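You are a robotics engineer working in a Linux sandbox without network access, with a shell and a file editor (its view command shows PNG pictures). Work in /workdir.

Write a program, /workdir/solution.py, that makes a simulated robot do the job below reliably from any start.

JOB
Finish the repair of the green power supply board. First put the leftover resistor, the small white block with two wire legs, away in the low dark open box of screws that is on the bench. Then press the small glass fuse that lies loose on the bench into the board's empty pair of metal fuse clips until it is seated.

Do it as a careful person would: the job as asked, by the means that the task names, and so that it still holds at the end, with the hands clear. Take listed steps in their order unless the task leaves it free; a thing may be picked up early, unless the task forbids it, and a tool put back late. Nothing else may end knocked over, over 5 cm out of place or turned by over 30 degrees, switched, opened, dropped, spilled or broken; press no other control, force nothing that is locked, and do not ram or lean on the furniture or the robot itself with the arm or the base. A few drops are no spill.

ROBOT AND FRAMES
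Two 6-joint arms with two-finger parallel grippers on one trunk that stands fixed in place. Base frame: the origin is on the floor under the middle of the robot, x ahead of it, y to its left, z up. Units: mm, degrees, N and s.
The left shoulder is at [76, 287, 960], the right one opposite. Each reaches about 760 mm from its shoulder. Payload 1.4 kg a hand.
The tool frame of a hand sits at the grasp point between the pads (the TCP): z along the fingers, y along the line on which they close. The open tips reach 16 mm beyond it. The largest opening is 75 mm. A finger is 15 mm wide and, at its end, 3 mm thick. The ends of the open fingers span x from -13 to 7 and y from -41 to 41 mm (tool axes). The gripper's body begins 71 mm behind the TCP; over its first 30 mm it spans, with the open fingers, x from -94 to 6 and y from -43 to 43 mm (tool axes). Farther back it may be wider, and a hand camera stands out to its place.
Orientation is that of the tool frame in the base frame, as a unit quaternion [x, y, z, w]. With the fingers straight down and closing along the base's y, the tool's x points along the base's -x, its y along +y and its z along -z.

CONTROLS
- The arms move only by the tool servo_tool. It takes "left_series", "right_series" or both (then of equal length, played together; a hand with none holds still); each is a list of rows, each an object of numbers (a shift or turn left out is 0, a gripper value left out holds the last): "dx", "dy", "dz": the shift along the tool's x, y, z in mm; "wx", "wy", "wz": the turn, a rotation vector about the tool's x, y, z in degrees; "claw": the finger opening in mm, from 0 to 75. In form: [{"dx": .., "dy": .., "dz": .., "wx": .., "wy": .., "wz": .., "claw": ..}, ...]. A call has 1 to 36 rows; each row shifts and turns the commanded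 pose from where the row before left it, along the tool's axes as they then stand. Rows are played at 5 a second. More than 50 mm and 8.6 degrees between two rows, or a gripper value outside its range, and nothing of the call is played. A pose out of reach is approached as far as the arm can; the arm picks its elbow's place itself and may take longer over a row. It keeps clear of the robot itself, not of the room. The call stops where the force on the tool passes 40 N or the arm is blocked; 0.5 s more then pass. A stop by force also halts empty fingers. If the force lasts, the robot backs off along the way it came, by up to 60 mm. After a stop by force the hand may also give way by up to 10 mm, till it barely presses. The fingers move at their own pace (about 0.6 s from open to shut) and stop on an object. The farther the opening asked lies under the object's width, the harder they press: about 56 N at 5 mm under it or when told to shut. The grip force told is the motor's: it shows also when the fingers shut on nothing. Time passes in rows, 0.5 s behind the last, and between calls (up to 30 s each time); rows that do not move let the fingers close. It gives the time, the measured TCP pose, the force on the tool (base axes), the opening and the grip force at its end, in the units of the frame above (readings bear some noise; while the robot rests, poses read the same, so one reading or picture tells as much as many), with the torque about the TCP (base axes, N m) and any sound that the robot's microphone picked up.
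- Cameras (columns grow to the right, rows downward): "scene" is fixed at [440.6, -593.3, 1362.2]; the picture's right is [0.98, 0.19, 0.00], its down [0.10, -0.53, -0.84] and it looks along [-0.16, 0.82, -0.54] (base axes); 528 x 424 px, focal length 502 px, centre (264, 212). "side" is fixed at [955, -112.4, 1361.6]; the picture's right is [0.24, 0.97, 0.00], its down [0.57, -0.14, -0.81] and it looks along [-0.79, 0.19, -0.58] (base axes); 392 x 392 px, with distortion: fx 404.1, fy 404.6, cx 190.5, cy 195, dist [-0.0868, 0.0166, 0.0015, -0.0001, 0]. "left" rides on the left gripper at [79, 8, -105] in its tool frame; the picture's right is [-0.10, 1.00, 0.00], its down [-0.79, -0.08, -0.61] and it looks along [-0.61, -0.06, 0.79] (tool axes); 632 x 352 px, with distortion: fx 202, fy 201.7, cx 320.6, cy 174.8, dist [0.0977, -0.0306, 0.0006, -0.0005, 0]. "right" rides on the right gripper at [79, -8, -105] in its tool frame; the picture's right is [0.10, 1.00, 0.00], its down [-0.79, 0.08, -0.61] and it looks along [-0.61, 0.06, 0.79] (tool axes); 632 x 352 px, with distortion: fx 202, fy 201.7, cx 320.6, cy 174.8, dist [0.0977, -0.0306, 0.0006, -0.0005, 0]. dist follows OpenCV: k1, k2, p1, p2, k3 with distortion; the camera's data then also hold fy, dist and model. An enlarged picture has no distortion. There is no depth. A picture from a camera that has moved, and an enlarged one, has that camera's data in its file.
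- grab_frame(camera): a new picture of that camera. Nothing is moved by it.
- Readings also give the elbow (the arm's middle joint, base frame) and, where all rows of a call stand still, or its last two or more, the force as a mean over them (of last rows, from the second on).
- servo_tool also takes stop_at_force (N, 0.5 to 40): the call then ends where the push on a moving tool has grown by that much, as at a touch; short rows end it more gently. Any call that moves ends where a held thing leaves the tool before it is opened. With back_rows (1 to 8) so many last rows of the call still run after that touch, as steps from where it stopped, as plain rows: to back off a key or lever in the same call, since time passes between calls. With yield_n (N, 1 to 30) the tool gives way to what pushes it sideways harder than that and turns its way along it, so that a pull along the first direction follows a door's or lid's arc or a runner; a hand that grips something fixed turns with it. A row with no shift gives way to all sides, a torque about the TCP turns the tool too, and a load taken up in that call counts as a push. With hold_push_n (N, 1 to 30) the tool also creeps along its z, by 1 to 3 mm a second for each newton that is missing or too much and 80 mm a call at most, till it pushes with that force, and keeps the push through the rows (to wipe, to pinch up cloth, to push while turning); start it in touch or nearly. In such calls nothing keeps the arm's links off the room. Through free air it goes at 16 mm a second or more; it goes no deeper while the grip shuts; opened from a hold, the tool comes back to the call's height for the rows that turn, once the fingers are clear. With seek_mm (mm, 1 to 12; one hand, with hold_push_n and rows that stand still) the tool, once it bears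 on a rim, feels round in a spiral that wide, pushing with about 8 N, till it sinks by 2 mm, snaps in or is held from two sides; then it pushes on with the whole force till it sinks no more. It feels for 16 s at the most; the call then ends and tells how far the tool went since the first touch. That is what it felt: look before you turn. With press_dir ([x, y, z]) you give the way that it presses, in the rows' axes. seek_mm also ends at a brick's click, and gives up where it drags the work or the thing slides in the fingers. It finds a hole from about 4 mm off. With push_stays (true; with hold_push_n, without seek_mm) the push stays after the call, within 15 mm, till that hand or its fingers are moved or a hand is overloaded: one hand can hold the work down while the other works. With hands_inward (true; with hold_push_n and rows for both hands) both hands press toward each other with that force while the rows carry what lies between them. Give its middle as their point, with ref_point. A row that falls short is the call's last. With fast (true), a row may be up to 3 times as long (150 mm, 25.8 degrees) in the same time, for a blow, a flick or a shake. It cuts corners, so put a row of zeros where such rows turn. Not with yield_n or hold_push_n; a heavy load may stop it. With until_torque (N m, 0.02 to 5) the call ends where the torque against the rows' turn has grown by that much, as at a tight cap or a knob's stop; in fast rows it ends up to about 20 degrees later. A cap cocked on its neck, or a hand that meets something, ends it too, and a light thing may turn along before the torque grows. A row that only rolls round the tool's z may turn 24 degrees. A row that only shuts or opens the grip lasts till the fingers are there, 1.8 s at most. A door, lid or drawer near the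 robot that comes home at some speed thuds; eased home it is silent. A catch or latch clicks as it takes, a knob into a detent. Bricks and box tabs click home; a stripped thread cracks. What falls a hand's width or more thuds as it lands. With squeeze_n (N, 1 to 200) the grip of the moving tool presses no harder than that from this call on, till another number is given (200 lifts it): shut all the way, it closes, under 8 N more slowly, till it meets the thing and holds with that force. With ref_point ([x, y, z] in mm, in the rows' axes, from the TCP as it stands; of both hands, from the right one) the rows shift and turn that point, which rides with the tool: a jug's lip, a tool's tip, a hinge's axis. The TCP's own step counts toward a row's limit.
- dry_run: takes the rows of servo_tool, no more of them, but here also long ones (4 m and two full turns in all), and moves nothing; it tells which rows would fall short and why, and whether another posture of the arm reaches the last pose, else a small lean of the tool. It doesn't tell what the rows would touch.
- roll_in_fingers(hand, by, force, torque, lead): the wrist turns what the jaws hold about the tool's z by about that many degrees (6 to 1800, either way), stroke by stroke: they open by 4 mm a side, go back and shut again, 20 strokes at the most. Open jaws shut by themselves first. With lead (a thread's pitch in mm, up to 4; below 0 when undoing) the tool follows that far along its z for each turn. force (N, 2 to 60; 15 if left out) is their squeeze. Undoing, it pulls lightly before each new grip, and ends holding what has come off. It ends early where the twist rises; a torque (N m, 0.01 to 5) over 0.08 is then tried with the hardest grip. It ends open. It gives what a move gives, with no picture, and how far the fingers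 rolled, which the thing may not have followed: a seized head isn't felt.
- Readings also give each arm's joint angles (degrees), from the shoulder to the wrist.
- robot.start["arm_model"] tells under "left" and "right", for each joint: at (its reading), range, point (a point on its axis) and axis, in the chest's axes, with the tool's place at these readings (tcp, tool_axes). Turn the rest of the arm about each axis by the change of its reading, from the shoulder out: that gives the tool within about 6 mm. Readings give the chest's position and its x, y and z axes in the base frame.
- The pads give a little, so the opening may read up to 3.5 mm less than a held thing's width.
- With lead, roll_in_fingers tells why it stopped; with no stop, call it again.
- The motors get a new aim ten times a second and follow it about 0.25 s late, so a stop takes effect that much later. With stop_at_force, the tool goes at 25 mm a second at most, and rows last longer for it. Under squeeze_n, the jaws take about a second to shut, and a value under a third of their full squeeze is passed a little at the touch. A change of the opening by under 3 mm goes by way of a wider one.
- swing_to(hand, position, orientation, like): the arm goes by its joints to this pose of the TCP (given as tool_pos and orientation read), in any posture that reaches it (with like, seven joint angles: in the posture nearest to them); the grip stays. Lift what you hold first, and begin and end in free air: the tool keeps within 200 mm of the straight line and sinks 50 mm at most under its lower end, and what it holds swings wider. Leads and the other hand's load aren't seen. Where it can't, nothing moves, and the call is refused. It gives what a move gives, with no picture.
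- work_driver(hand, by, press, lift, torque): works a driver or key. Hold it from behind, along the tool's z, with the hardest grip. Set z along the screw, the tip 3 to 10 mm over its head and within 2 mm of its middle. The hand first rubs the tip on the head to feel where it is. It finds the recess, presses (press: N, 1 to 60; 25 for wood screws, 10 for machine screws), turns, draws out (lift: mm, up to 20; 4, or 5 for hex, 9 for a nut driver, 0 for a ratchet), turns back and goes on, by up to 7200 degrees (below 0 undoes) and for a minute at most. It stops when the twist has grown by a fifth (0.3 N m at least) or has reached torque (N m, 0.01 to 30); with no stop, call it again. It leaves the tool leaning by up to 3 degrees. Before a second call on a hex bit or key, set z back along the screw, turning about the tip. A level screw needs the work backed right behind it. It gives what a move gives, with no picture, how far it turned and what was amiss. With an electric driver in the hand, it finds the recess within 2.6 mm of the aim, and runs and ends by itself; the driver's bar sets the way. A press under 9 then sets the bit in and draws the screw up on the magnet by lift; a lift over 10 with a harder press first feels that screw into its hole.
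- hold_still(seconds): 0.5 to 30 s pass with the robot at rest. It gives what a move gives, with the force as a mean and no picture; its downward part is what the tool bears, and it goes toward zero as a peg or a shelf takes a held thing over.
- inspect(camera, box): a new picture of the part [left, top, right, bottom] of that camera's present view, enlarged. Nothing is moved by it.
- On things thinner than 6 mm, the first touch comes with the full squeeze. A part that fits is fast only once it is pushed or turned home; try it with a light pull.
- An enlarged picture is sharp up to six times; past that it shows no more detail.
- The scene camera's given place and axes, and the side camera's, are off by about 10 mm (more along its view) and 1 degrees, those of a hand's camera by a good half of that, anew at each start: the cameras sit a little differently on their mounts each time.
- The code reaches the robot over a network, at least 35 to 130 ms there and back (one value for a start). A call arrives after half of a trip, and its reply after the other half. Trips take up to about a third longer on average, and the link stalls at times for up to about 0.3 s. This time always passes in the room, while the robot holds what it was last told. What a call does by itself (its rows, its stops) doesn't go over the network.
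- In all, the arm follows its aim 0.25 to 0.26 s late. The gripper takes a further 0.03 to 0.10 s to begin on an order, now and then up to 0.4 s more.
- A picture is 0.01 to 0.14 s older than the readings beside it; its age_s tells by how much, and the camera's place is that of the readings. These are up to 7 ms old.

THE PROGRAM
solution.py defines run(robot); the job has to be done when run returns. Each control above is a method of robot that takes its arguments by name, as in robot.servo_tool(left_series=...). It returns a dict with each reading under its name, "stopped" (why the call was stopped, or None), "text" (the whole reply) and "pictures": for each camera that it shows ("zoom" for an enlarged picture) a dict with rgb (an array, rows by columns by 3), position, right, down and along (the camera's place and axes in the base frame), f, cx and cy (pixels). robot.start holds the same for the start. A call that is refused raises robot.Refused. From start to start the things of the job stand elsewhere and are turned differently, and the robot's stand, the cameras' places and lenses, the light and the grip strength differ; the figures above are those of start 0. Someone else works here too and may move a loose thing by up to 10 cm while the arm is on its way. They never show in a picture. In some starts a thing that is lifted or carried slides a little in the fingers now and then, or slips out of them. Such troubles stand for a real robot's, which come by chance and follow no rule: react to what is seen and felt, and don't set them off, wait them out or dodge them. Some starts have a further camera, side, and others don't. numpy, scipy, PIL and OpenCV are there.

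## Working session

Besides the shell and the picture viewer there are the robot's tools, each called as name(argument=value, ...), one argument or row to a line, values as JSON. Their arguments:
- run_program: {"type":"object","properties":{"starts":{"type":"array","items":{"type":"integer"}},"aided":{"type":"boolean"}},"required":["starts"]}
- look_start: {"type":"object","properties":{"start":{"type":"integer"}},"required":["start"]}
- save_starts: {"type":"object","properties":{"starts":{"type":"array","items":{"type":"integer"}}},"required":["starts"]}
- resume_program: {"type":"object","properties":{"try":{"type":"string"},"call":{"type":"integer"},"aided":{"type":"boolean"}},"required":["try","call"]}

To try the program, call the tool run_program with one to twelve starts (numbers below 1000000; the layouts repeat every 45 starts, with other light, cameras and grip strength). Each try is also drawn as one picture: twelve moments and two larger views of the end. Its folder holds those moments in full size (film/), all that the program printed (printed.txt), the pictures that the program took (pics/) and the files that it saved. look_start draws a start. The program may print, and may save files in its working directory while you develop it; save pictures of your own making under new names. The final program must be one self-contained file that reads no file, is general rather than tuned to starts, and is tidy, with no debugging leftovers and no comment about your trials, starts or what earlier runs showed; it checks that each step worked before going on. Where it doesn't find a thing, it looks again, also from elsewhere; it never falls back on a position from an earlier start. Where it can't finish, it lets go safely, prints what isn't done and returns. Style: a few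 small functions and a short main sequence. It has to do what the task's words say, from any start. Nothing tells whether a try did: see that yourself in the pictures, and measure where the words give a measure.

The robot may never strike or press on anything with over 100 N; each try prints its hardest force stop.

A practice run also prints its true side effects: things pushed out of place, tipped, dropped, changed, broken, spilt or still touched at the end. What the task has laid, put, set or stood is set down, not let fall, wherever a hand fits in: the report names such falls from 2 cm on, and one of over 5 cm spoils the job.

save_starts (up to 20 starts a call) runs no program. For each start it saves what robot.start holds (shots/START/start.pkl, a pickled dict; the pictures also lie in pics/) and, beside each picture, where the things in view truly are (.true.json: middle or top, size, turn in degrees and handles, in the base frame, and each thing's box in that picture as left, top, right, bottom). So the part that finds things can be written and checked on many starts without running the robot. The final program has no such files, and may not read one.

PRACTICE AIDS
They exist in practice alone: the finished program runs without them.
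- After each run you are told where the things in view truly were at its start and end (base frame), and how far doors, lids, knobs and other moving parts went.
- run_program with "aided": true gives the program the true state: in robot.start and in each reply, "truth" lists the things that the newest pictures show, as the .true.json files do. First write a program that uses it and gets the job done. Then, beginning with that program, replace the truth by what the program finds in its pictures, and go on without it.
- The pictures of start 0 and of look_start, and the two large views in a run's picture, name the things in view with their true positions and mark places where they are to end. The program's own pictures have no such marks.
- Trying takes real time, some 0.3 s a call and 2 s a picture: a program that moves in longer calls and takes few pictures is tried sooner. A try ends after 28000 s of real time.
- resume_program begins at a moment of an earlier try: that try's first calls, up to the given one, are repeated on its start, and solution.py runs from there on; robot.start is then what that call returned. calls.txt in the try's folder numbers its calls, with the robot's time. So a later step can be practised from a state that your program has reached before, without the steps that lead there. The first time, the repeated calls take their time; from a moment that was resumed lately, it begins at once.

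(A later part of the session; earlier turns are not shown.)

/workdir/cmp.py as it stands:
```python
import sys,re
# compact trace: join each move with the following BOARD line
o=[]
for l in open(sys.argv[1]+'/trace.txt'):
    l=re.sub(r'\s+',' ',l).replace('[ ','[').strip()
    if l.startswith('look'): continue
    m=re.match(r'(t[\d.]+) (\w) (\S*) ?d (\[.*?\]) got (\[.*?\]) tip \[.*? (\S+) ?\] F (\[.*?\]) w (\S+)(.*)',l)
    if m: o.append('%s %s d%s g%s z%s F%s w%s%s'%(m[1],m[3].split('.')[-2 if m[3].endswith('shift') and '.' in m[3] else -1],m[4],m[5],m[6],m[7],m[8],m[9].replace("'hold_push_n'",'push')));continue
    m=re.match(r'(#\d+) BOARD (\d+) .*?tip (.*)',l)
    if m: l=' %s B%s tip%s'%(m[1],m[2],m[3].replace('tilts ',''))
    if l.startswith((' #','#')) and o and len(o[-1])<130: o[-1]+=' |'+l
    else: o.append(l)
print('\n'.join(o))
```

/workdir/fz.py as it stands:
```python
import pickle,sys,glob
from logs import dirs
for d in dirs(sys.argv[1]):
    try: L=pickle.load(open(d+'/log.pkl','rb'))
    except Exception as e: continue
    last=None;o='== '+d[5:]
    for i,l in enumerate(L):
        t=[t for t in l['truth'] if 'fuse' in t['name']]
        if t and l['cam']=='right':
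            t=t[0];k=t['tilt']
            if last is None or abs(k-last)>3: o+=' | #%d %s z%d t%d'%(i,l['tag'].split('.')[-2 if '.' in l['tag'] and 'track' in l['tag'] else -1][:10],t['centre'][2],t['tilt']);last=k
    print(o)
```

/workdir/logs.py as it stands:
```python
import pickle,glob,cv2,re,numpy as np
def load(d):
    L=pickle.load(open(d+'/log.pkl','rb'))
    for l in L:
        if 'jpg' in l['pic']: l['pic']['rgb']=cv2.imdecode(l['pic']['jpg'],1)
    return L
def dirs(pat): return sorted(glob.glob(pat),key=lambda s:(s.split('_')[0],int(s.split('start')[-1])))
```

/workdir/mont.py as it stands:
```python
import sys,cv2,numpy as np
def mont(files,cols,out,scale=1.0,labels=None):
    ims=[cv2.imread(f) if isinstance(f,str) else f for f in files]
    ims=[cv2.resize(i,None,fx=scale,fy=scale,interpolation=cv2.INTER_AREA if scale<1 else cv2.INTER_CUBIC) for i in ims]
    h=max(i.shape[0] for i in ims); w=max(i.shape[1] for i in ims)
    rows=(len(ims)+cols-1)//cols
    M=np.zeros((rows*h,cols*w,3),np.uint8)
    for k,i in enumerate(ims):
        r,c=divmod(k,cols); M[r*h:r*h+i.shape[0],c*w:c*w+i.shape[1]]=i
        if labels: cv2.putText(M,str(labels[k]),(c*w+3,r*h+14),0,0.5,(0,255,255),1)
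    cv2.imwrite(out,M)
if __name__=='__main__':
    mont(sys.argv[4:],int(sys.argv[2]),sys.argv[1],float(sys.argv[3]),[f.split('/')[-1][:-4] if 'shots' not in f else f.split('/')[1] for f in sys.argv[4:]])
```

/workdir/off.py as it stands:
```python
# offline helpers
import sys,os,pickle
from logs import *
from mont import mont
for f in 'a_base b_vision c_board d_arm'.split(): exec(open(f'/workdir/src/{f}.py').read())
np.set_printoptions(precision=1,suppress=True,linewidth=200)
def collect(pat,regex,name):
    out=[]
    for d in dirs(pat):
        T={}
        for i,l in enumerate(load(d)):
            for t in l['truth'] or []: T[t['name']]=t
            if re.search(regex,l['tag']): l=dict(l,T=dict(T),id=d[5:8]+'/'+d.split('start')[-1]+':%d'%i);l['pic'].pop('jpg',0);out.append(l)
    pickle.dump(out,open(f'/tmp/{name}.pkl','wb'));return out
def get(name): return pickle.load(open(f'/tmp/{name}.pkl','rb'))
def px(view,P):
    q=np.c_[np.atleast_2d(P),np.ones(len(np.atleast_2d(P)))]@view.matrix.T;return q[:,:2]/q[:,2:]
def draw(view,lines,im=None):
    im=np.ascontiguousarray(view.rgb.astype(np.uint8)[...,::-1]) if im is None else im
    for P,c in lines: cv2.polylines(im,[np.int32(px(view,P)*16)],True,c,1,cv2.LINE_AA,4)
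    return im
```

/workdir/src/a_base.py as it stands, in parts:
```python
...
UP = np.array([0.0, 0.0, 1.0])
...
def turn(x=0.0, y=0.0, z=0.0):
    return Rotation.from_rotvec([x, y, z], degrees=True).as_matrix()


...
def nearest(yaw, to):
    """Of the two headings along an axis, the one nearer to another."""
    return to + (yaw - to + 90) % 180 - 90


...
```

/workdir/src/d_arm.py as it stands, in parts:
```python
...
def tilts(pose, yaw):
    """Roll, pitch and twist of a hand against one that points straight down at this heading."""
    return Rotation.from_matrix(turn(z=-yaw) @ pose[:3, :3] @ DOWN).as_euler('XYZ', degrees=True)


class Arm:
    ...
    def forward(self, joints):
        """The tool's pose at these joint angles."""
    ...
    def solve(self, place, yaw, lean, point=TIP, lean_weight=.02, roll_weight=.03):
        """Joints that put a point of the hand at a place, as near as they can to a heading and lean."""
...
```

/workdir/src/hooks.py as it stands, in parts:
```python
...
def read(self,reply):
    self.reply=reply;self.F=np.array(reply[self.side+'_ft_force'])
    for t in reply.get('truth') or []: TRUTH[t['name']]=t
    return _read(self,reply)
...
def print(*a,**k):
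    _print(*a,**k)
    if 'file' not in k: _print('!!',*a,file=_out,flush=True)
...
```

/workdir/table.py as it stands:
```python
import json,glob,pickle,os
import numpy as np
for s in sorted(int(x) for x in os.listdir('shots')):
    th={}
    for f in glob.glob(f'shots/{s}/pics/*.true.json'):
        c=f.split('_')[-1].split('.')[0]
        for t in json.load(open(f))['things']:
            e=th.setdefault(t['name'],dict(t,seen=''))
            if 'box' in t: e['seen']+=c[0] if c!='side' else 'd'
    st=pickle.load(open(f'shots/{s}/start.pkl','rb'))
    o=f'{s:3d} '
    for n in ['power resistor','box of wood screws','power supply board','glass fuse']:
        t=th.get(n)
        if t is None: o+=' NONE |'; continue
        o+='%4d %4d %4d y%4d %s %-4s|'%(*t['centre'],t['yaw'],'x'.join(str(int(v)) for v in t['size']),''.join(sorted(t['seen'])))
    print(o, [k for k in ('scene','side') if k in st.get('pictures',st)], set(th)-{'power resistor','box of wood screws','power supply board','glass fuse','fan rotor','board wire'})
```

View /workdir/v/a.png

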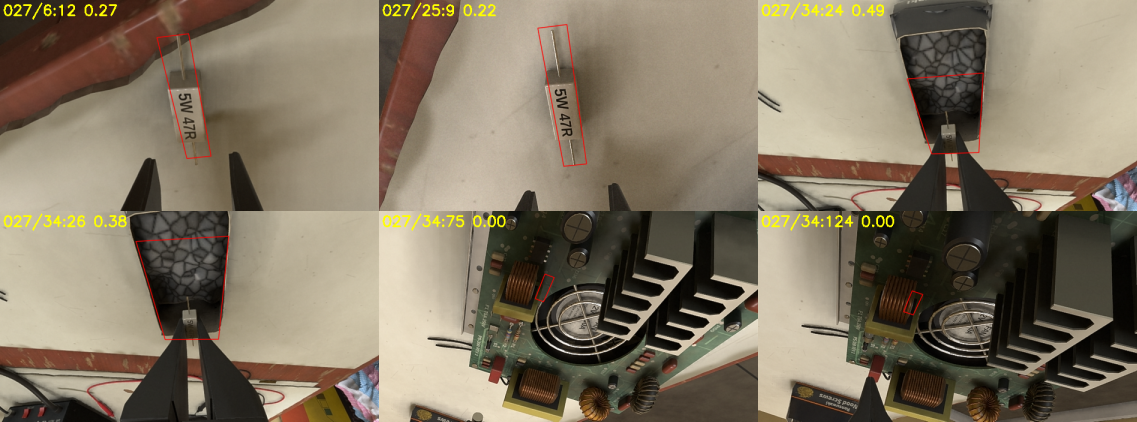

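```bash
cd /workdir; python cmp.py runs/027_start34 | cut -c1-230 | sed -n 1,200p | grep -n -E "BOX|B[0-9]+ tip|!!" | cut -c1-220 | head -70; python table.py | sed -n 1,42p | cut -c1-150
```

```text
4:t8.1 travel d[-10.7 -208.6 82.3] g[-12.7 -207.1 74.8] z962.6 F[2.2 0.1 -1.3] w54.9 |#2 BOX 0.49 [522.2 326.1 819.4] yaw 12.0 moved [-16.8 6.1 -12.6] tool [-115.4 106.7 159.8]
5:#2 BOX 0.49 [521.4 325.6 820.3] yaw 11.9 moved [-17.6 5.6 -11.7] tool [-114.7 106.2 158.9] |#2 BOX 0.30 [507.1 313.8 825.1] yaw 32.2 moved [-31.9 -6.2 -6.9] tool [-100.4 94.2 154. ]
6:#2 BOX 0.29 [514.5 302.2 812. ] yaw 102.2 moved [-24.5 -17.8 -20. ] tool [-107.8 82.8 167.2] |#2 BOX 0.29 [504. 338.4 838.5] yaw 112.8 moved [-35. 18.4 6.5] tool [-97.3 118.7 140.5]
7:#2 BOX 0.27 [521.6 323.9 827. ] yaw 144.9 moved [-17.4 3.9 -5. ] tool [-114.9 104.4 152.2] |#3 BOX 0.23 [330.6 90.5 840.8] yaw -2.4 moved [-16.4 -11.5 8.8] tool [74.2 -130.6 137.9]
8:#3 BOX 0.22 [340. 125. 802.2] yaw 0.1 moved [-7. 23. -29.8] tool [65.5 -95.8 176.4] |#3 BOX 0.19 [364.6 86.5 832.2] yaw 57.1 moved [17.6 -15.5 0.2] tool [40.3 -134.2 146.8]
9:#3 BOX 0.20 [344.7 127.7 837.2] yaw 87.9 moved [-2.3 25.7 5.2] tool [60.5 -93.2 141.4] |#3 BOX 0.20 [357.7 74. 847.6] yaw 120.3 moved [10.7 -28. 15.6] tool [46.9 -146.9 131.4]
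10:#3 BOX 0.23 [330.1 91.3 841.9] yaw 177.5 moved [-16.9 -10.7 9.9] tool [74.8 -129.7 136.7]
11:t10.7 travel d[70.2 68.8 8.1] g[68.9 67.8 17. ] z978.8 F[6.9 -1.2 3.1] w54.9 |#5 BOX 0.72 [516.5 323.6 824.8] yaw 12.7 moved [-9.5 -0.4 -7.2] tool [-16.6 35.5 174.9]
12:#5 BOX 0.72 [516.7 323.7 824.8] yaw 12.5 moved [-9.3 -0.3 -7.2] tool [-16.8 35.6 174.9] |#5 BOX 0.32 [521.5 305.9 829.7] yaw 43.3 moved [-4.5 -18.1 -2.3] tool [-22.2 17.7 170.8]
13:#5 BOX 0.38 [533.7 351.8 828.6] yaw 102.8 moved [7.7 27.8 -3.4] tool [-34.4 63.6 173.6] |#5 BOX 0.38 [533.9 352. 828.5] yaw 103.0 moved [7.9 28. -3.5] tool [-34.5 63.7 173.7]
14:#5 BOX 0.34 [514.4 333. 824.9] yaw 179.9 moved [-11.6 9. -7.1] tool [-14.6 44.8 174.4] |#6 BOX 0.20 [664.6 176.1 850.7] yaw 9.0 moved [15.6 -16.9 18.7] tool [-166. -112.9 172.1]
15:#6 BOX 0.20 [664.3 165. 853.1] yaw 0.1 moved [15.3 -28. 21.1] tool [-165.9 -124. 169.8] |#6 BOX 0.23 [657.6 202.9 838. ] yaw 85.4 moved [8.6 9.9 6. ] tool [-157.3 -86. 183.5]
16:#6 BOX 0.23 [656.4 203.4 838.8] yaw 85.8 moved [7.4 10.4 6.8] tool [-156.3 -85.5 182.5] |#6 BOX 0.22 [652.2 205.1 842.6] yaw 92.5 moved [3.2 12.1 10.6] tool [-152.7 -83.8 178.1]
17:#6 BOX 0.20 [663.6 165.8 854. ] yaw 179.5 moved [14.6 -27.2 22. ] tool [-165.5 -123.2 168.7]
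39:t41.1 travel d[67.4 153.3 6.7] g[65.4 149.3 16.1] z914.9 F[-11.1 -0.1 -3.6] w8.7 |#23 BOX 0.58 [513.1 324.3 827.5] yaw 12.9 moved [-3.4 0.7 2.7] tool [28.8 6.4 100.9]
40:t42.4 travel d[-2.2 5. -51.9] g[-1. 5.6 -49. ] z866.2 F[1.1 -0.7 3.1] w8.7 |#24 BOX 0.49 [538.3 331. 829. ] yaw 14.2 moved [25.2 6.7 1.5] tool [-10.1 0.7 59.3]
41:#25 BOX 0.49 [538. 331.3 829.9] yaw 14.5 moved [-0.3 0.3 0.8] tool [-10.1 1. 58.5]
42:t43.6 lower d[14. 3.9 -10.2] g[8.9 4.5 -15.5] z850.8 F[-7.7 -1.2 -1.1] w8.7 |#26 BOX 0.38 [525.9 327.8 829. ] yaw 12.1 moved [-12.2 -3.5 -0.9] tool [7.2 -1.6 38.6]
43:!! put_away_resistor: the box is not where it was
46:t47.4 travel d[-52.6 -179.1 74. ] g[-48.3 -173.9 76.6] z972.6 F[-9.8 3.3 -4.3] w8.7 |#28 BOX 0.66 [522.9 327.5 818.9] yaw 10.6 moved [-17.1 10.5 -13.1] tool [-13.4 176.7 171.5]
47:#28 BOX 0.66 [522.3 327. 819.6] yaw 11.0 moved [-17.7 10. -12.4] tool [-13. 176.3 170.7] |#28 BOX 0.29 [550.6 318.6 815.8] yaw 90.0 moved [10.6 1.6 -16.2] tool [-40.1 168. 179.8]
48:#28 BOX 0.36 [521.6 326.8 835.7] yaw 101.3 moved [-18.4 9.8 3.7] tool [-15.2 175.6 154.8] |#28 BOX 0.37 [531.1 329.6 813.7] yaw 143.8 moved [-8.9 12.6 -18.3] tool [-20.6 179.1 178. ]
49:#28 BOX 0.37 [532.1 330.7 812.1] yaw 143.7 moved [-7.9 13.7 -19.9] tool [-21.2 180.2 179.7] |#29 BOX 0.26 [666.4 139.3 815.7] yaw 0.5 moved [17.4 -1.7 -16.3] tool [-153.1 -11. 205.8]
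50:#29 BOX 0.26 [666.3 139.4 815.7] yaw 0.7 moved [17.3 -1.6 -16.3] tool [-153. -11. 205.7] |#29 BOX 0.24 [663.7 145.1 855.8] yaw 56.9 moved [14.7 4.1 23.8] tool [-157.8 -6.4 165.7]
51:#29 BOX 0.29 [654. 138.3 862.5] yaw 114.6 moved [5. -2.7 30.5] tool [-149.5 -13.3 157.5] |#29 BOX 0.29 [654.7 138.2 861.9] yaw 114.6 moved [5.7 -2.8 29.9] tool [-150.1 -13.4 158.2]
52:#29 BOX 0.23 [651.2 142. 829.1] yaw 174.0 moved [2.2 1. -2.9] tool [-140.6 -8.8 189.7]
53:t50.5 travel d[43. 171.6 -72. ] g[39.7 168.6 -79.4] z893.1 F[10.7 0.8 1.5] w8.7 |#30 BOX 0.56 [511.7 323.2 831.8] yaw 12.7 moved [-10.6 -3.8 12.2] tool [25.9 0.2 74.4]
54:t51.6 travel d[-7.7 -1.3 -25.4] g[-7.6 -1.5 -26. ] z867. F[7.5 0.5 1. ] w8.7 |#31 BOX 0.54 [510.4 322.4 838.6] yaw 14.1 moved [-1.3 -0.8 6.8] tool [12.1 0.2 43.9]
55:#32 BOX 0.54 [511.8 322.5 834.3] yaw 12.3 moved [1.4 0.1 -4.4] tool [11.9 0.1 48.4]
56:t52.8 lower d[-0.1 -0.1 -9.2] g[0.3 -0.2 -5.8] z861. F[5.9 0.2 -0.2] w8.7 |#33 BOX 0.59 [512.3 322.6 832.8] yaw 12.5 moved [0.5 0.1 -1.4] tool [11.4 0.4 43.9]
57:t53.7 lower d[-0.3 0. -8.1] g[-0.5 -0.2 -5.9] z855. F[3.9 -0.4 0. ] w8.7 |#34 BOX 0.59 [511.8 322.7 831.5] yaw 12.5 moved [-0.4 0.1 -1.3] tool [10.5 0.3 39.7]
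58:t54.7 lower d[-0.4 -0. -7. ] g[0.7 -0.5 -4. ] z851.3 F[5.2 0.8 2.3] w8.7 |#35 BOX 0.58 [510.1 321.4 833.2] yaw 13.1 moved [-1.8 -1.3 1.7] tool [11.6 0.4 33.2]
59:t55.8 lower d[-2. -0.3 -5.5] g[-3. -0.1 -6.3] z844.7 F[7.7 1.4 0.6] w8.7 |#36 BOX 0.56 [510.1 321.3 833.9] yaw 12.8 moved [0. -0.1 0.7] tool [6.6 -0.5 27. ]
60:t56.8 lower d[-0.1 -0.4 -3.7] g[-0. -0.1 -2.6] z841.7 F[1.9 0.1 0.5] w8.7 |#37 BOX 0.56 [509.9 321.7 833.5] yaw 13.1 moved [-0.2 0.4 -0.4] tool [6.4 -0.1 24.9]
61:t57.8 lower d[-0.3 -0.2 -3.2] g[0.3 -0.5 -1.1] z840.8 F[1. 0.6 0.7] w8.7 |#38 BOX 0.55 [509.4 321.2 833.8] yaw 13.0 moved [-0.5 -0.5 0.3] tool [7.1 -0.1 23.1]
62:t58.8 lower d[-1. -0.4 -3. ] g[-3. -0.3 -5.8] z834.9 F[3.1 0.5 1.6] w8.7 |#39 BOX 0.58 [509.3 320.7 834.4] yaw 12.6 moved [-0.2 -0.5 0.6] tool [2.9 -1.1 17.9]
63:t59.8 lower d[0.6 -0.6 -3. ] g[1.2 0.1 -0.3] z834.8 F[0.1 1.1 0.7] w8.7 |#40 BOX 0.57 [509.3 320.6 834.3] yaw 12.6 moved [0. -0.1 -0.1] tool [4.1 -0.9 17.5]
64:t60.8 lower d[-0.1 -0.6 -3. ] g[1.4 -1.5 -0.5] z834.4 F[-0.7 0.3 1.7] w8.7 |#41 BOX 0.55 [509.5 321.1 834.3] yaw 13.2 moved [0.2 0.5 0. ] tool [5.2 1.5 16.5]
65:t61.7 lower d[-1.2 0.6 -3. ] g[-1.8 0.7 -4. ] z830.3 F[-0.7 -0.4 2.4] w8.7 |#42 BOX 0.55 [508.6 320.7 834.2] yaw 12.7 moved [-0.9 -0.3 -0. ] tool [3.8 1.2 12.8]
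66:t62.7 lower d[-1. 0.5 -3. ] g[-1.3 0.8 -2.4] z827.9 F[0.7 0.3 1.2] w8.7 |#43 BOX 0.53 [510.7 322.1 832.8] yaw 12.5 moved [2. 1.4 -1.4] tool [0.4 1.5 12.8]
70:t72.2 lift d[0. 0. 21.7] g[-0.4 -0.1 22.9] z863.9 F[-1.5 0.2 -2.5] w17.9 |#44 BOX 0.63 [511.3 322. 832.4] yaw 13.3 moved [0.7 -0.1 -0.4] tool [3.6 0.2 49.4]
75:t81.2 travel d[-30.7 369.8 82.9] g[-29.2 370.3 85.9] z973. F[-6.6 -4. -3.9] w54.9 | #47 B28 tip[-42.4 195.8 157.2] [2.8 -0.3 73. ]
109:t123.2 travel d[69. 165.5 7.9] g[74.5 165.6 25.2] z926.4 F[-5.2 -3.3 -0.3] w4.2 | #75 B0 tip[-3.1 -7.2 102.6] [-18.5 -34.6 -0.5] fuse [-0.3 -6.4 105.2] [3. 10.2]
110:!! seat_fuse: the board is not where it was
111:t127.5 travel d[-108.7 -26.7 41.8] g[-100.3 -21.8 36.4] z964.6 F[8. 4.4 1.1] w4.2 | #77 B0 tip[-42.7 101.6 147.5] [7.7 -17.4 0.9] fuse [-39.2 101.4 149.2] [1.7 -6.3]
112:t129.7 travel d[-4.8 -142.9 7.2] g[-11. -149.8 5. ] z968. F[-1. 0.2 -1. ] w4.2 | #79 B0 tip[-72.9 -33.1 153.3] [-0.5 -7. -0.7] fuse [-69.1 -33.1 154.4] [-0.8 -16.6]
113: #80 B19 tip[-133.2 160.2 152.3] [3.6 -2.8 72.3] fuse [-134.3 156.6 153.2] [-51.2 -19.2]
114:t134.5 travel d[109.1 168.3 -61.4] g[107.3 169.7 -47.6] z921.5 F[-11.3 -5.9 -1.9] w4.2 | #81 B22 tip[-5.2 -2. 98.1] [-17.8 -34.6 -0.3] fuse [-2.4 -1.2 100.7] [3. 10.2]
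115:t135.7 travel d[0.8 3.9 -50.2] g[0.6 3.8 -57. ] z864.1 F[6.5 3.1 0.2] w4.2 | #82 B21 tip[-2.9 4.4 34.9] [-11.9 -33.9 0.8] fuse [-0.1 5. 37.5] [2.8 9.6]
116: #83 B20 tip[-2.8 4.1 35.1] [-12. -33.9 0.8] fuse [0. 4.7 37.7] [2.8 9.6]
117:t137.0 lower d[2.7 0.8 -3. ] g[6.9 2.6 11.9] z871.3 F[-7.7 -3.8 -1.1] w4.2 | #84 B20 tip[-1.7 -1.8 47.3] [-14.4 -34.3 0.7] fuse [1.2 -1.1 49.8] [3.2 9.8]
118:t138.0 lower d[-0.4 -0.9 -5.5] g[-1.6 -2. -17.6] z854. F[3.7 2.3 -0.2] w4.2 | #85 B20 tip[-1.9 -1. 32.1] [-13. -34.1 0.8] fuse [1. -0.4 34.7] [3. 9.7]
119:t138.9 lower d[-0. -0.6 -3. ] g[-1.9 -2.5 -11.6] z843.8 F[8.6 4.6 0.2] w4.2 | #86 B17 tip[-2.3 1.6 19.8] [-11.6 -33.8 0.9] fuse [0.6 2.2 22.4] [2.8 9.5]
120:#87 GLASS 0.60 [556.6 43.3 846.4] yaw 112.5 moved [-0.1 -0.2 -0.3] tool [3.4 0.2 15.5] | #88 B17 tip[-2.3 1.6 19.8] [-11.6 -33.8 0.9] fuse [0.1 2.1 22.3] [2.8 9.5]
121:t140.2 lower d[1.2 0.3 -3.6] g[0.7 -0.4 -2.1] z841.9 F[9.6 4.3 -0.3] w4.2 | #89 B17 tip[-2. -0.5 18.4] [-12. -33.9 0.9] fuse [0.4 0.1 20.9] [2.8 9.5]
122:t141.2 lower d[0.1 -0.2 -3.2] g[1.2 0.2 -1.3] z840.9 F[-1.2 -1. -0.6] w4.2 | #90 B17 tip[-1.7 -1.8 17.6] [-12.3 -33.9 0.8] fuse [0.7 -1.2 20.1] [2.9 9.6]
123:t142.2 lower d[-0.5 -0.6 -3. ] g[-1.6 -2.1 -7.7] z833.2 F[11.1 5. -0.4] w4.2 | #91 B12 tip[-2.1 0.3 9.5] [-11.5 -33.8 0.9] fuse [0.3 0.8 12. ] [2.8 9.5]
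124:t143.2 lower d[0.5 -0. -3. ] g[2.6 -0.1 -0.3] z832.9 F[11.1 5.8 0.5] w4.2 | #92 B13 tip[-1.5 -2.2 9.5] [-12.1 -34. 1. ] fuse [0.9 -1.6 12. ] [3. 9.6]
125:t144.1 lower d[-0.8 -0.8 -3. ] g[0.1 -0.7 -1.3] z831.8 F[12.3 6.4 -0.6] w4.2 | #93 B13 tip[-1.5 -2.3 8.2] [-12.3 -34. 1. ] fuse [0.9 -1.7 10.7] [3. 9.6]
126:t145.1 lower d[-0.8 -0.8 -3. ] g[0.2 -0.7 -0.4] z831.5 F[8.8 4.3 0.3] w4.2 | #94 B12 tip[-1.5 -2.3 8.1] [-12.4 -34. 1. ] fuse [0.9 -1.7 10.6] [3. 9.6]
127:t146.1 lower d[-0.8 -0.8 -3. ] g[0.2 -0.8 -0.4] z831.2 F[8.9 3.7 1.8] w4.2 | #95 B13 tip[-1.4 -2.4 8. ] [-12.7 -34.1 1. ] fuse [1. -1.8 10.5] [3.1 9.7]
128:t147.0 lower d[-0.8 -0.9 -3. ] g[0.4 -0.7 -0.2] z830.5 F[8.5 4.6 2.2] w4.2 | #96 B13 tip[-1.1 -2.4 7.9] [-13. -34.3 1. ] fuse [1.3 -1.8 10.5] [3.2 9.8]
129:t148.0 lower d[-0.8 -1.1 -3. ] g[0.2 -0.3 -0.8] z830.1 F[5.8 3.4 2.9] w4.2 | #97 B13 tip[-0.5 -2.5 7.9] [-13.4 -34.5 1. ] fuse [1.8 -1.8 10.4] [3.3 10. ]
130:t149.0 lower d[-0.7 -1.4 -3. ] g[0.1 -0.8 -0.5] z830.1 F[7.1 3.2 3.3] w4.2 | #98 B13 tip[-0.2 -2.5 7.9] [-13.5 -34.8 1.1] fuse [2.2 -1.8 10.4] [3.5 10.3]
131:t150.0 lower d[-0.7 -1.6 -3. ] g[0.3 -0.5 -0.2] z830.3 F[5.8 4. 3. ] w4.2 | #99 B12 tip[0.3 -2.6 7.9] [-13.8 -35. 1.1] fuse [2.6 -2. 10.4] [3.6 10.4]
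132:t151.0 lower d[-0.6 -1.9 -3. ] g[-0.2 -0.5 -2. ] z828.2 F[11.4 6.1 1.9] w4.2 | #100 B12 tip[1.3 -2.5 5.8] [-14. -35.8 1.5] fuse [3.6 -1.8 8.4] [4.2 11.1]
133:t151.9 lower d[-0.4 -2.4 -3. ] g[0.8 -0.7 -0.7] z827.7 F[6.8 4. 4.1] w4.2 | #101 B11 tip[1.3 -2.6 5.8] [-14.2 -36.1 1.7] fuse [3.6 -1.9 8.3] [4.4 11.4]
135:!! seat_fuse: something is in the way of the hand
139:t159.9 travel d[-166.9 52.9 73.2] g[-165.7 52. 62.7] z959.5 F[0.6 0.4 -2.8] w4.2 | #103 B23 tip[85. 153.9 137.8] [13.6 0.7 72.7] fuse [84. 150.9 139.4] [-54.1 -11. ]
140:t164.3 travel d[168.9 -38.7 -51.3] g[170.4 -38.3 -34.5] z926.1 F[-9.5 -4.7 -1.3] w4.2 | #104 B17 tip[3.9 -1.1 102.6] [-18. -35.5 -0.4] fuse [6.2 -0.3 105.1] [3.2 11. ]
  0  359  149  784 y 105 54x10x9 dlrs| 457  226  806 y-160 112x72x52 dlrs| 459  -29  813 y  40 152x146x67 dlrs| 440 -180  783 y -90 20x5x5 s   | ['sce
  1  424   61  784 y 142 54x10x9 dlrs| 579  188  806 y -82 112x72x52 dlrs| 587  -22  813 y  55 152x146x67 dlrs| 490 -180  783 y -90 20x5x5 ds  | ['sce
  2  306   55  784 y 178 54x10x9 dlrs| 408  285  806 y  94 112x72x52 dlrs| 485   24  813 y  32 152x146x67 dlrs| 390 -130  783 y -90 20x5x5 s   | ['sce
  3  394  272  784 y  31 54x10x9 dls | 539  266  806 y 171 112x72x52 dlrs| 440   13  813 y 146 152x146x67 dlrs| 440 -130  783 y -90 20x5x5 rs  | ['sce
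  4  327   90  784 y -28 54x10x9 dlrs| 446  220  806 y 145 112x72x52 dlrs| 469  -74  813 y -23 152x146x67 dlrs| 390 -230  783 y -90 20x5x5 d   | ['sce
  5  366  280  784 y  81 54x10x9 dlrs| 506  357  806 y-170 112x72x52 dlrs| 454    4  813 y -18 152x146x67 dlrs| NONE | ['scene', 'side'] {'left bench 
  6  314  213  784 y -25 54x10x9 dlrs| 474  270  806 y  81 112x72x52 dlrs| 478   40  813 y 163 152x146x67 dlrs| NONE | ['scene', 'side'] {'left bench 
  7  325  159  784 y-170 54x10x9 dlrs| 365  267  806 y 169 112x72x52 dlrs| 475   -9  813 y 112 152x146x67 dlrs| NONE | ['scene', 'side'] {'left bench 
  8  439  238  784 y  77 54x10x9 dlrs| 549  280  806 y  64 112x72x52 dlrs| 549  -18  813 y -89 152x146x67 dlrs| NONE | ['scene', 'side'] set()
  9  517  134  784 y-108 54x10x9 dls | 557  250  806 y  56 112x72x52 dlrs| 459   -2  813 y -94 152x146x67 dlrs| NONE | ['scene', 'side'] set()
 10  462  145  784 y  10 54x10x9 dlrs| 573  282  806 y 155 112x72x52 drs | 464    2  813 y-128 152x146x67 dlrs| 440 -130  783 y -90 20x5x5 r   | ['sce
 11  373  214  784 y -70 54x10x9 dlrs| 443  247  806 y -90 112x72x52 dlrs| 371    5  813 y -54 152x146x67 dlrs| 390 -180  783 y -90 20x5x5 ls  | ['sce
 12  365   96  784 y  71 54x10x9 dlrs| 532  143  806 y  13 112x72x52 dlrs| 532  -33  813 y  95 152x146x67 dlrs| NONE | ['scene', 'side'] set()
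 13  458  185  784 y 104 54x10x9 dlrs| 565  244  806 y -91 112x72x52 dlrs| 457  -66  813 y -91 152x146x67 dlrs| 490 -180  783 y -90 20x5x5 d   | ['sce
 14  423  261  784 y-103 54x10x9 dlrs| 555  148  806 y  -8 112x72x52 dlrs| 414  -56  813 y -17 152x146x67 dlrs| 440 -180  783 y -90 20x5x5 s   | ['sce
 15  475  218  784 y 107 54x10x9 dlrs| 585  343  806 y 110 112x72x52 dlrs| 477   25  813 y -10 152x146x67 dlrs| 490 -130  783 y -90 20x5x5 s   | ['sce
 16  312  196  784 y-143 54x10x9 dlrs| 423  159  806 y-175 112x72x52 dlrs| 488   12  813 y-103 152x146x67 dlrs| NONE | ['scene', 'side'] set()
 17  420  171  784 y  72 54x10x9 dlrs| 443  323  806 y 178 112x72x52 dlrs| 509   -6  813 y-158 152x146x67 dlrs| 440 -130  783 y -90 20x5x5 s   | ['sce
 18  391   58  784 y-162 54x10x9 dlrs| 464  292  806 y-163 112x72x52 dlrs| 454  -71  813 y 170 152x146x67 dlrs| 440 -180  783 y -90 20x5x5 d   | ['sce
 19  389  166  784 y-150 54x10x9 dlrs| 543  229  806 y 124 112x72x52 drs | 527  -53  813 y  -8 152x146x67 dlrs| 440 -180  783 y -90 20x5x5 d   | ['sce
 20  366  117  784 y  31 54x10x9 dlrs| 548  267  806 y 113 112x72x52 dlrs| 461    6  813 y-177 152x146x67 dlrs| NONE | ['scene', 'side'] set()
 21  329  281  784 y  78 54x10x9 dls | 542  257  806 y -34 112x72x52 dlrs| 451  -18  813 y  70 152x146x67 dlrs| 390 -180  783 y -90 20x5x5 r   | ['sce
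 22  366  137  784 y-174 54x10x9 dlrs| 504  236  806 y  25 112x72x52 dlrs| 481  -95  813 y-140 152x146x67 dlrs| NONE | ['scene', 'side'] set()
 23  361  164  784 y -49 54x10x9 dlrs| 510  147  806 y  -7 112x72x52 dlrs| 516    0  813 y  80 152x146x67 dlrs| NONE | ['scene', 'side'] set()
 24  432  201  784 y  81 54x10x9 dlrs| 560  135  806 y -54 112x72x52 dlrs| 481  -34  813 y-167 152x146x67 dlrs| NONE | ['scene', 'side'] set()
 25  389  -21  784 y -53 54x10x9 dlrs| 492  240  806 y  57 112x72x52 dlrs| 556  -58  813 y  92 152x146x67 dlrs| NONE | ['scene', 'side'] set()
 26  413  180  784 y-169 54x10x9 dlrs| 593  167  806 y -26 112x72x52 dls | 442  -64  813 y  19 152x146x67 dlrs| 440 -180  783 y -90 20x5x5 d   | ['sce
 27  327   99  784 y  56 54x10x9 dlrs| 414  249  806 y 136 112x72x52 dlrs| 401  -50  813 y -17 152x146x67 dlrs| 390 -180  783 y -90 20x5x5 ls  | ['sce
 28  441   76  784 y -73 54x10x9 dlrs| 471  197  806 y -95 112x72x52 dlrs| 584  -54  813 y  -9 152x146x67 dlrs| 490 -230  783 y -90 20x5x5 s   | ['sce
 29  373  208  784 y 179 54x10x9 dlrs| 552  139  806 y  44 112x72x52 dlrs| 497  -54  813 y-173 152x146x67 dlrs| 440 -180  783 y -90 20x5x5 ds  | ['sce
 30  361  224  784 y-134 54x10x9 dlrs| 512  219  806 y 167 112x72x52 dlrs| 403  -57  813 y  83 152x146x67 dlrs| 440 -180  783 y -90 20x5x5 d   | ['sce
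 31  376  -40  784 y  87 54x10x9 dlrs| 576   75  806 y  39 112x72x52 dls | 488 -107  814 y -73 152x146x67 dlrs| NONE | ['scene', 'side'] set()
 32  301  199  784 y  49 54x10x9 dlrs| 527  153  806 y  29 112x72x52 dlrs| 467  -22  813 y-108 152x146x67 dlrs| 390 -230  783 y -90 20x5x5 s   | ['sce
 33  359  227  784 y -10 54x10x9 dlrs| 516  226  806 y -22 112x72x52 dlrs| 497  -57  813 y  64 152x146x67 dlrs| 390 -180  783 y -90 20x5x5 l   | ['sce
 34  455  166  784 y -60 54x10x9 dlrs| 507  322  806 y-167 112x72x52 dlrs| 518    6  813 y 107 152x146x67 dlrs| NONE | ['scene', 'side'] set()
 35  405  212  784 y 116 54x10x9 dlrs| 503  228  806 y  13 112x72x52 dlrs| 556  -38  813 y-139 152x146x67 dlrs| 490 -180  783 y -90 20x5x5 s   | ['sce
 36  451   69  784 y 161 54x10x9 dlrs| 483  224  806 y-171 112x72x52 dlrs| 508  -53  813 y -84 152x146x67 dlrs| 490 -230  783 y -90 20x5x5 s   | ['sce
 37  397  200  784 y -61 54x10x9 dlrs| 537  152  806 y-145 112x72x52 dlrs| 463  -26  813 y-125 152x146x67 dlrs| 440 -180  783 y -90 20x5x5 s   | ['sce
 38  351   81  784 y -71 54x10x9 dlrs| 536  167  806 y-174 112x72x52 dlrs| 505   -7  813 y  -7 152x146x67 dlrs| 440 -130  783 y -90 20x5x5 ds  | ['sce
 39  416  225  784 y  46 54x10x9 dlrs| 585  253  806 y 157 112x72x52 drs | 431  -57  813 y-155 152x146x67 dlrs| 440 -180  783 y -90 20x5x5 s   | ['sce
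```

```bash
cd /workdir; cat reach.py | head -40; python - <<'E'
import pickle,numpy as np
np.set_printoptions(precision=2,suppress=True,linewidth=200)
s=pickle.load(open('shots/0/start.pkl','rb'))
for k,v in s['arm_model']['right'].items(): print(k,np.array(v).tolist())
E
python fz.py 'runs/027_*'
```

```text
exec(open('off.py').read())
import json
class R: pass
for s in range(40):
    th={}
    for f in glob.glob(f'shots/{s}/pics/*.true.json'):
        for t in json.load(open(f))['things']: th[t['name']]=t
    r=R();r.start=pickle.load(open(f'shots/{s}/start.pkl','rb'));A=Arm(r,'right');Lf=Arm(r,'left')
    b=th['power supply board'];c=np.array(b['centre'],float);yaw=b['yaw']
    # clips from truth: start 2 board (485,24,32deg) -> fuse (521,-5)
    off=turn(z=-32)@np.array([36,-29,0.]);p=c+turn(z=yaw)@off;p[2]=815
    o='%2d clips %s yaw %4d'%(s,p[:2].round(),yaw)
    for h in (8,50):
        y,lean=A.easiest(p+h*UP,yaw+np.array([0,180]),20);j,e=A.solve(p+h*UP,y,20)
        o+=' | y%4d tilts %s J %s'%(y,tilts(A.forward(j),y).round(),j.round() if h==8 else '')
    print(o.replace('  ',' '))
print(A.model['range'])
at [42.71, 14.94, 0.0, 77.65, 87.04, 89.52, 42.61]
range [[-148.0, 173.0], [-88.0, 118.0], [0.0, 0.0], [2.0, 175.0], [-88.0, 88.0], [2.0, 178.0], [-118.0, 118.0]]
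point [[60.0, -300.0, -40.9], [74.7, -286.4, 0.0], [74.7, -286.4, 0.0], [124.7, -240.3, 255.1], [306.5, -72.4, 303.9], [335.9, -45.3, 230.2], [306.9, -71.7, 194.6]]
axis [[0.0, 0.0, 1.0], [-0.6783, 0.7348, 0.0], [0.0, 0.0, 0.0], [-0.6783, 0.7348, 0.0], [-0.6783, 0.7348, 0.0], [-0.7348, -0.6782, -0.0064], [-0.001, 0.0105, -0.9999]]
slides [False, False, False, False, False, False, False]
tcp [262.7, -70.4, 63.7]
tool_axes [[-1.0, -0.0018, 0.001], [-0.0018, 0.9999, 0.0105], [-0.001, 0.0105, -0.9999]]
== 027_start1 | #35 calibrate_ z783 t0 | #54 measure_he z811 t5 | #55 lay_in_cli z903 t17 | #74 press_home z819 t11 | #85 press_home z819 t45
== 027_start6
== 027_start7 | #44 search_r z783 t0 | #62 measure_he z809 t83 | #63 lay_in_cli z904 t102 | #77 press_home z819 t90
== 027_start10 | #35 calibrate_ z783 t0 | #68 lower z853 t4 | #85 press_home z819 t0
== 027_start11 | #32 calibrate_ z783 t0 | #51 measure_he z811 t150 | #52 lay_in_cli z901 t140 | #77 search_r z979 t145 | #78 search_r z964 t138 | #79 search_r z979 t146 | #81 lay_in_cli z893 t142 | #101 press_home z819 t135
== 027_start12
== 027_start25 | #75 search_r z783 t0 | #94 measure_he z809 t8 | #95 lay_in_cli z900 t25 | #111 press_home z819 t0 | #119 press_home z819 t46
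== 027_start34 | #46 search_r z783 t0 | #75 lay_in_cli z892 t17 | #76 search_r z957 t10 | #78 search_r z968 t19 | #102 search_r z954 t11 | #104 lay_in_cli z920 t22 | #105 lay_in_cli z866 t18 | #118 press_home z819 t0 | #124 press_home z819 t45
```

```bash
cd /workdir; cat off.py; python - <<'E'
exec(open('off.py').read())
import json
class R: pass
for s in range(40):
    th={}
    for f in glob.glob(f'shots/{s}/pics/*.true.json'):
        for t in json.load(open(f))['things']: th[t['name']]=t
    r=R();r.start=pickle.load(open(f'shots/{s}/start.pkl','rb'));A=Arm(r,'right')
    b=th['power supply board'];c=np.array(b['centre'],float);yaw=b['yaw']
    off=turn(z=-32)@np.array([36,-29,0.]);p=c+turn(z=yaw)@off;p[2]=815
    rad=np.degrees(np.arctan2(p[1]+300,p[0]-60));rr=np.hypot(p[1]+300,p[0]-60);y=nearest(yaw,rad)
    o='%2d r %3d off %4d flip %d'%(s,rr,y-rad,abs((y-yaw+180)%360-180)>90)
    for h in (4,35):
        j,e=A.solve(p+h*UP,y,22)
        o+=' | %s %s'%(tilts(A.forward(j),y).round(),j.round() if h==4 else '')
    print(re.sub(' +',' ',o).replace('.',''))
E
```

```text
# offline helpers
import sys,os,pickle
from logs import *
from mont import mont
for f in 'a_base b_vision c_board d_arm'.split(): exec(open(f'/workdir/src/{f}.py').read())
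np.set_printoptions(precision=1,suppress=True,linewidth=200)
def collect(pat,regex,name):
    out=[]
    for d in dirs(pat):
        T={}
        for i,l in enumerate(load(d)):
            for t in l['truth'] or []: T[t['name']]=t
            if re.search(regex,l['tag']): l=dict(l,T=dict(T),id=d[5:8]+'/'+d.split('start')[-1]+':%d'%i);l['pic'].pop('jpg',0);out.append(l)
    pickle.dump(out,open(f'/tmp/{name}.pkl','wb'));return out
def get(name): return pickle.load(open(f'/tmp/{name}.pkl','rb'))
def px(view,P):
    q=np.c_[np.atleast_2d(P),np.ones(len(np.atleast_2d(P)))]@view.matrix.T;return q[:,:2]/q[:,2:]
def draw(view,lines,im=None):
    im=np.ascontiguousarray(view.rgb.astype(np.uint8)[...,::-1]) if im is None else im
    for P,c in lines: cv2.polylines(im,[np.int32(px(view,P)*16)],True,c,1,cv2.LINE_AA,4)
    return im
 0 r 503 off 10 flip 0 | [ 0 -22 -0] [ 29 47 72 40 86 -10] | [ 0 -22 0] 
 1 r 630 off 30 flip 0 | [ -4 -37 0] [ 22 73 26 47 74 -29] | [ -4 -38 0] 
 2 r 547 off 0 flip 0 | [ 0 -22 0] [33 59 49 50 90 1] | [ 0 -22 -0] 
 3 r 530 off -76 flip 1 | [ 3 -23 -0] [ 45 62 42 68 112 78] | [ 3 -23 -0] 
 4 r 443 off -46 flip 0 | [ -1 -20 0] [ 26 38 86 43 106 47] | [ -1 -21 0] 
 5 r 471 off -51 flip 0 | [ -1 -21 0] [ 35 44 75 48 107 51] | [ -1 -21 0] 
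 6 r 567 off -59 flip 1 | [ 5 -28 -0] [ 46 64 40 58 112 60] | [ 6 -29 -0] 
 7 r 552 off 76 flip 0 | [ -7 -25 0] [ 33 64 40 65 67 -78] | [ -8 -25 0] 
 8 r 518 off 60 flip 1 | [ -0 -22 -0] [ 29 58 51 61 71 -60] | [ -0 -22 0] 
 9 r 455 off 47 flip 1 | [ 0 -21 -0] [ 37 40 84 43 74 -47] | [ 1 -21 -0] 
10 r 479 off 10 flip 1 | [ 0 -20 -0] [ 41 43 78 39 86 -10] | [ 0 -22 0] 
11 r 390 off 82 flip 1 | [ 0 -22 -0] [ 40 31 97 50 68 -86] | [ 0 -22 -0] 
12 r 588 off 65 flip 0 | [ -9 -30 0] [ 26 68 33 59 66 -67] | [-11 -31 0] 
13 r 415 off 57 flip 1 | [ 0 -22 -0] [ 29 32 95 41 71 -58] | [ 0 -22 -0] 
14 r 407 off -46 flip 0 | [ -1 -21 0] [ 31 30 99 37 106 46] | [ -0 -21 0] 
15 r 508 off -43 flip 0 | [ -0 -22 -0] [ 35 51 64 49 105 43] | [ -0 -22 0] 
16 r 490 off 38 flip 1 | [ 0 -21 0] [ 37 46 72 45 76 -38] | [ 0 -22 0] 
17 r 532 off -16 flip 1 | [ 0 -22 0] [39 55 57 47 96 16] | [ -0 -22 -0] 
18 r 474 off -45 flip 1 | [ -0 -22 0] [ 37 43 77 45 106 45] | [ -0 -21 0] 
19 r 516 off -30 flip 0 | [ 0 -22 -0] [ 24 52 63 47 102 30] | [ -0 -22 -0] 
20 r 518 off -39 flip 1 | [ -0 -22 -0] [ 44 53 60 50 104 39] | [ 0 -22 0] 
21 r 519 off 37 flip 0 | [ 0 -22 0] [ 31 53 59 50 76 -37] | [ 0 -22 0] 
22 r 444 off 9 flip 1 | [ 0 -18 0] [31 37 88 37 87 -9] | [ 0 -18 0] 
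23 r 588 off 48 flip 0 | [ -5 -31 0] [ 29 67 35 54 69 -48] | [ -5 -32 0] 
24 r 500 off -24 flip 1 | [ -0 -22 0] [39 47 72 41 99 24] | [ -0 -22 0] 
25 r 597 off 66 flip 0 | [-11 -31 0] [ 22 70 31 58 65 -68] | [-12 -32 0] 
26 r 456 off -6 flip 0 | [ -0 -20 0] [26 38 87 35 93 7] | [ -0 -19 -0] 
27 r 398 off -47 flip 0 | [ -1 -19 0] [ 33 30 99 39 105 48] | [ -0 -22 0] 
28 r 568 off -29 flip 0 | [ 1 -25 -0] [ 22 67 35 57 102 29] | [ 1 -26 -0] 
29 r 506 off -27 flip 1 | [ -0 -22 -0] [ 36 48 69 43 100 27] | [ -0 -22 0] 
30 r 463 off 49 flip 0 | [ 0 -21 -0] [ 31 42 80 45 73 -50] | [ 0 -21 -0] 
31 r 424 off 84 flip 1 | [ 0 -22 0] [ 20 38 85 55 68 -87] | [ 0 -22 -0] 
32 r 454 off 34 flip 1 | [ 0 -21 -0] [ 36 39 86 39 78 -34] | [ 0 -21 -0] 
33 r 538 off 37 flip 0 | [ -0 -22 0] [ 25 60 48 55 76 -37] | [ -0 -22 0] 
34 r 597 off 73 flip 0 | [-14 -28 0] [ 31 69 32 59 66 -75] | [-15 -29 0] 
35 r 537 off 8 flip 1 | [ -0 -22 0] [32 56 55 47 87 -9] | [ 0 -22 0] 
36 r 465 off 66 flip 1 | [ 1 -22 -0] [ 27 45 74 54 70 -68] | [ 0 -22 -0] 
37 r 459 off 16 flip 1 | [ 1 -17 -0] [ 38 41 81 42 84 -16] | [ 0 -20 -0] 
38 r 517 off -35 flip 0 | [ -0 -22 -0] [ 30 53 61 49 103 35] | [ -0 -22 0] 
39 r 437 off -14 flip 1 | [ -0 -20 -0] [40 34 94 33 95 14] | [ -0 -19 0] 
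```

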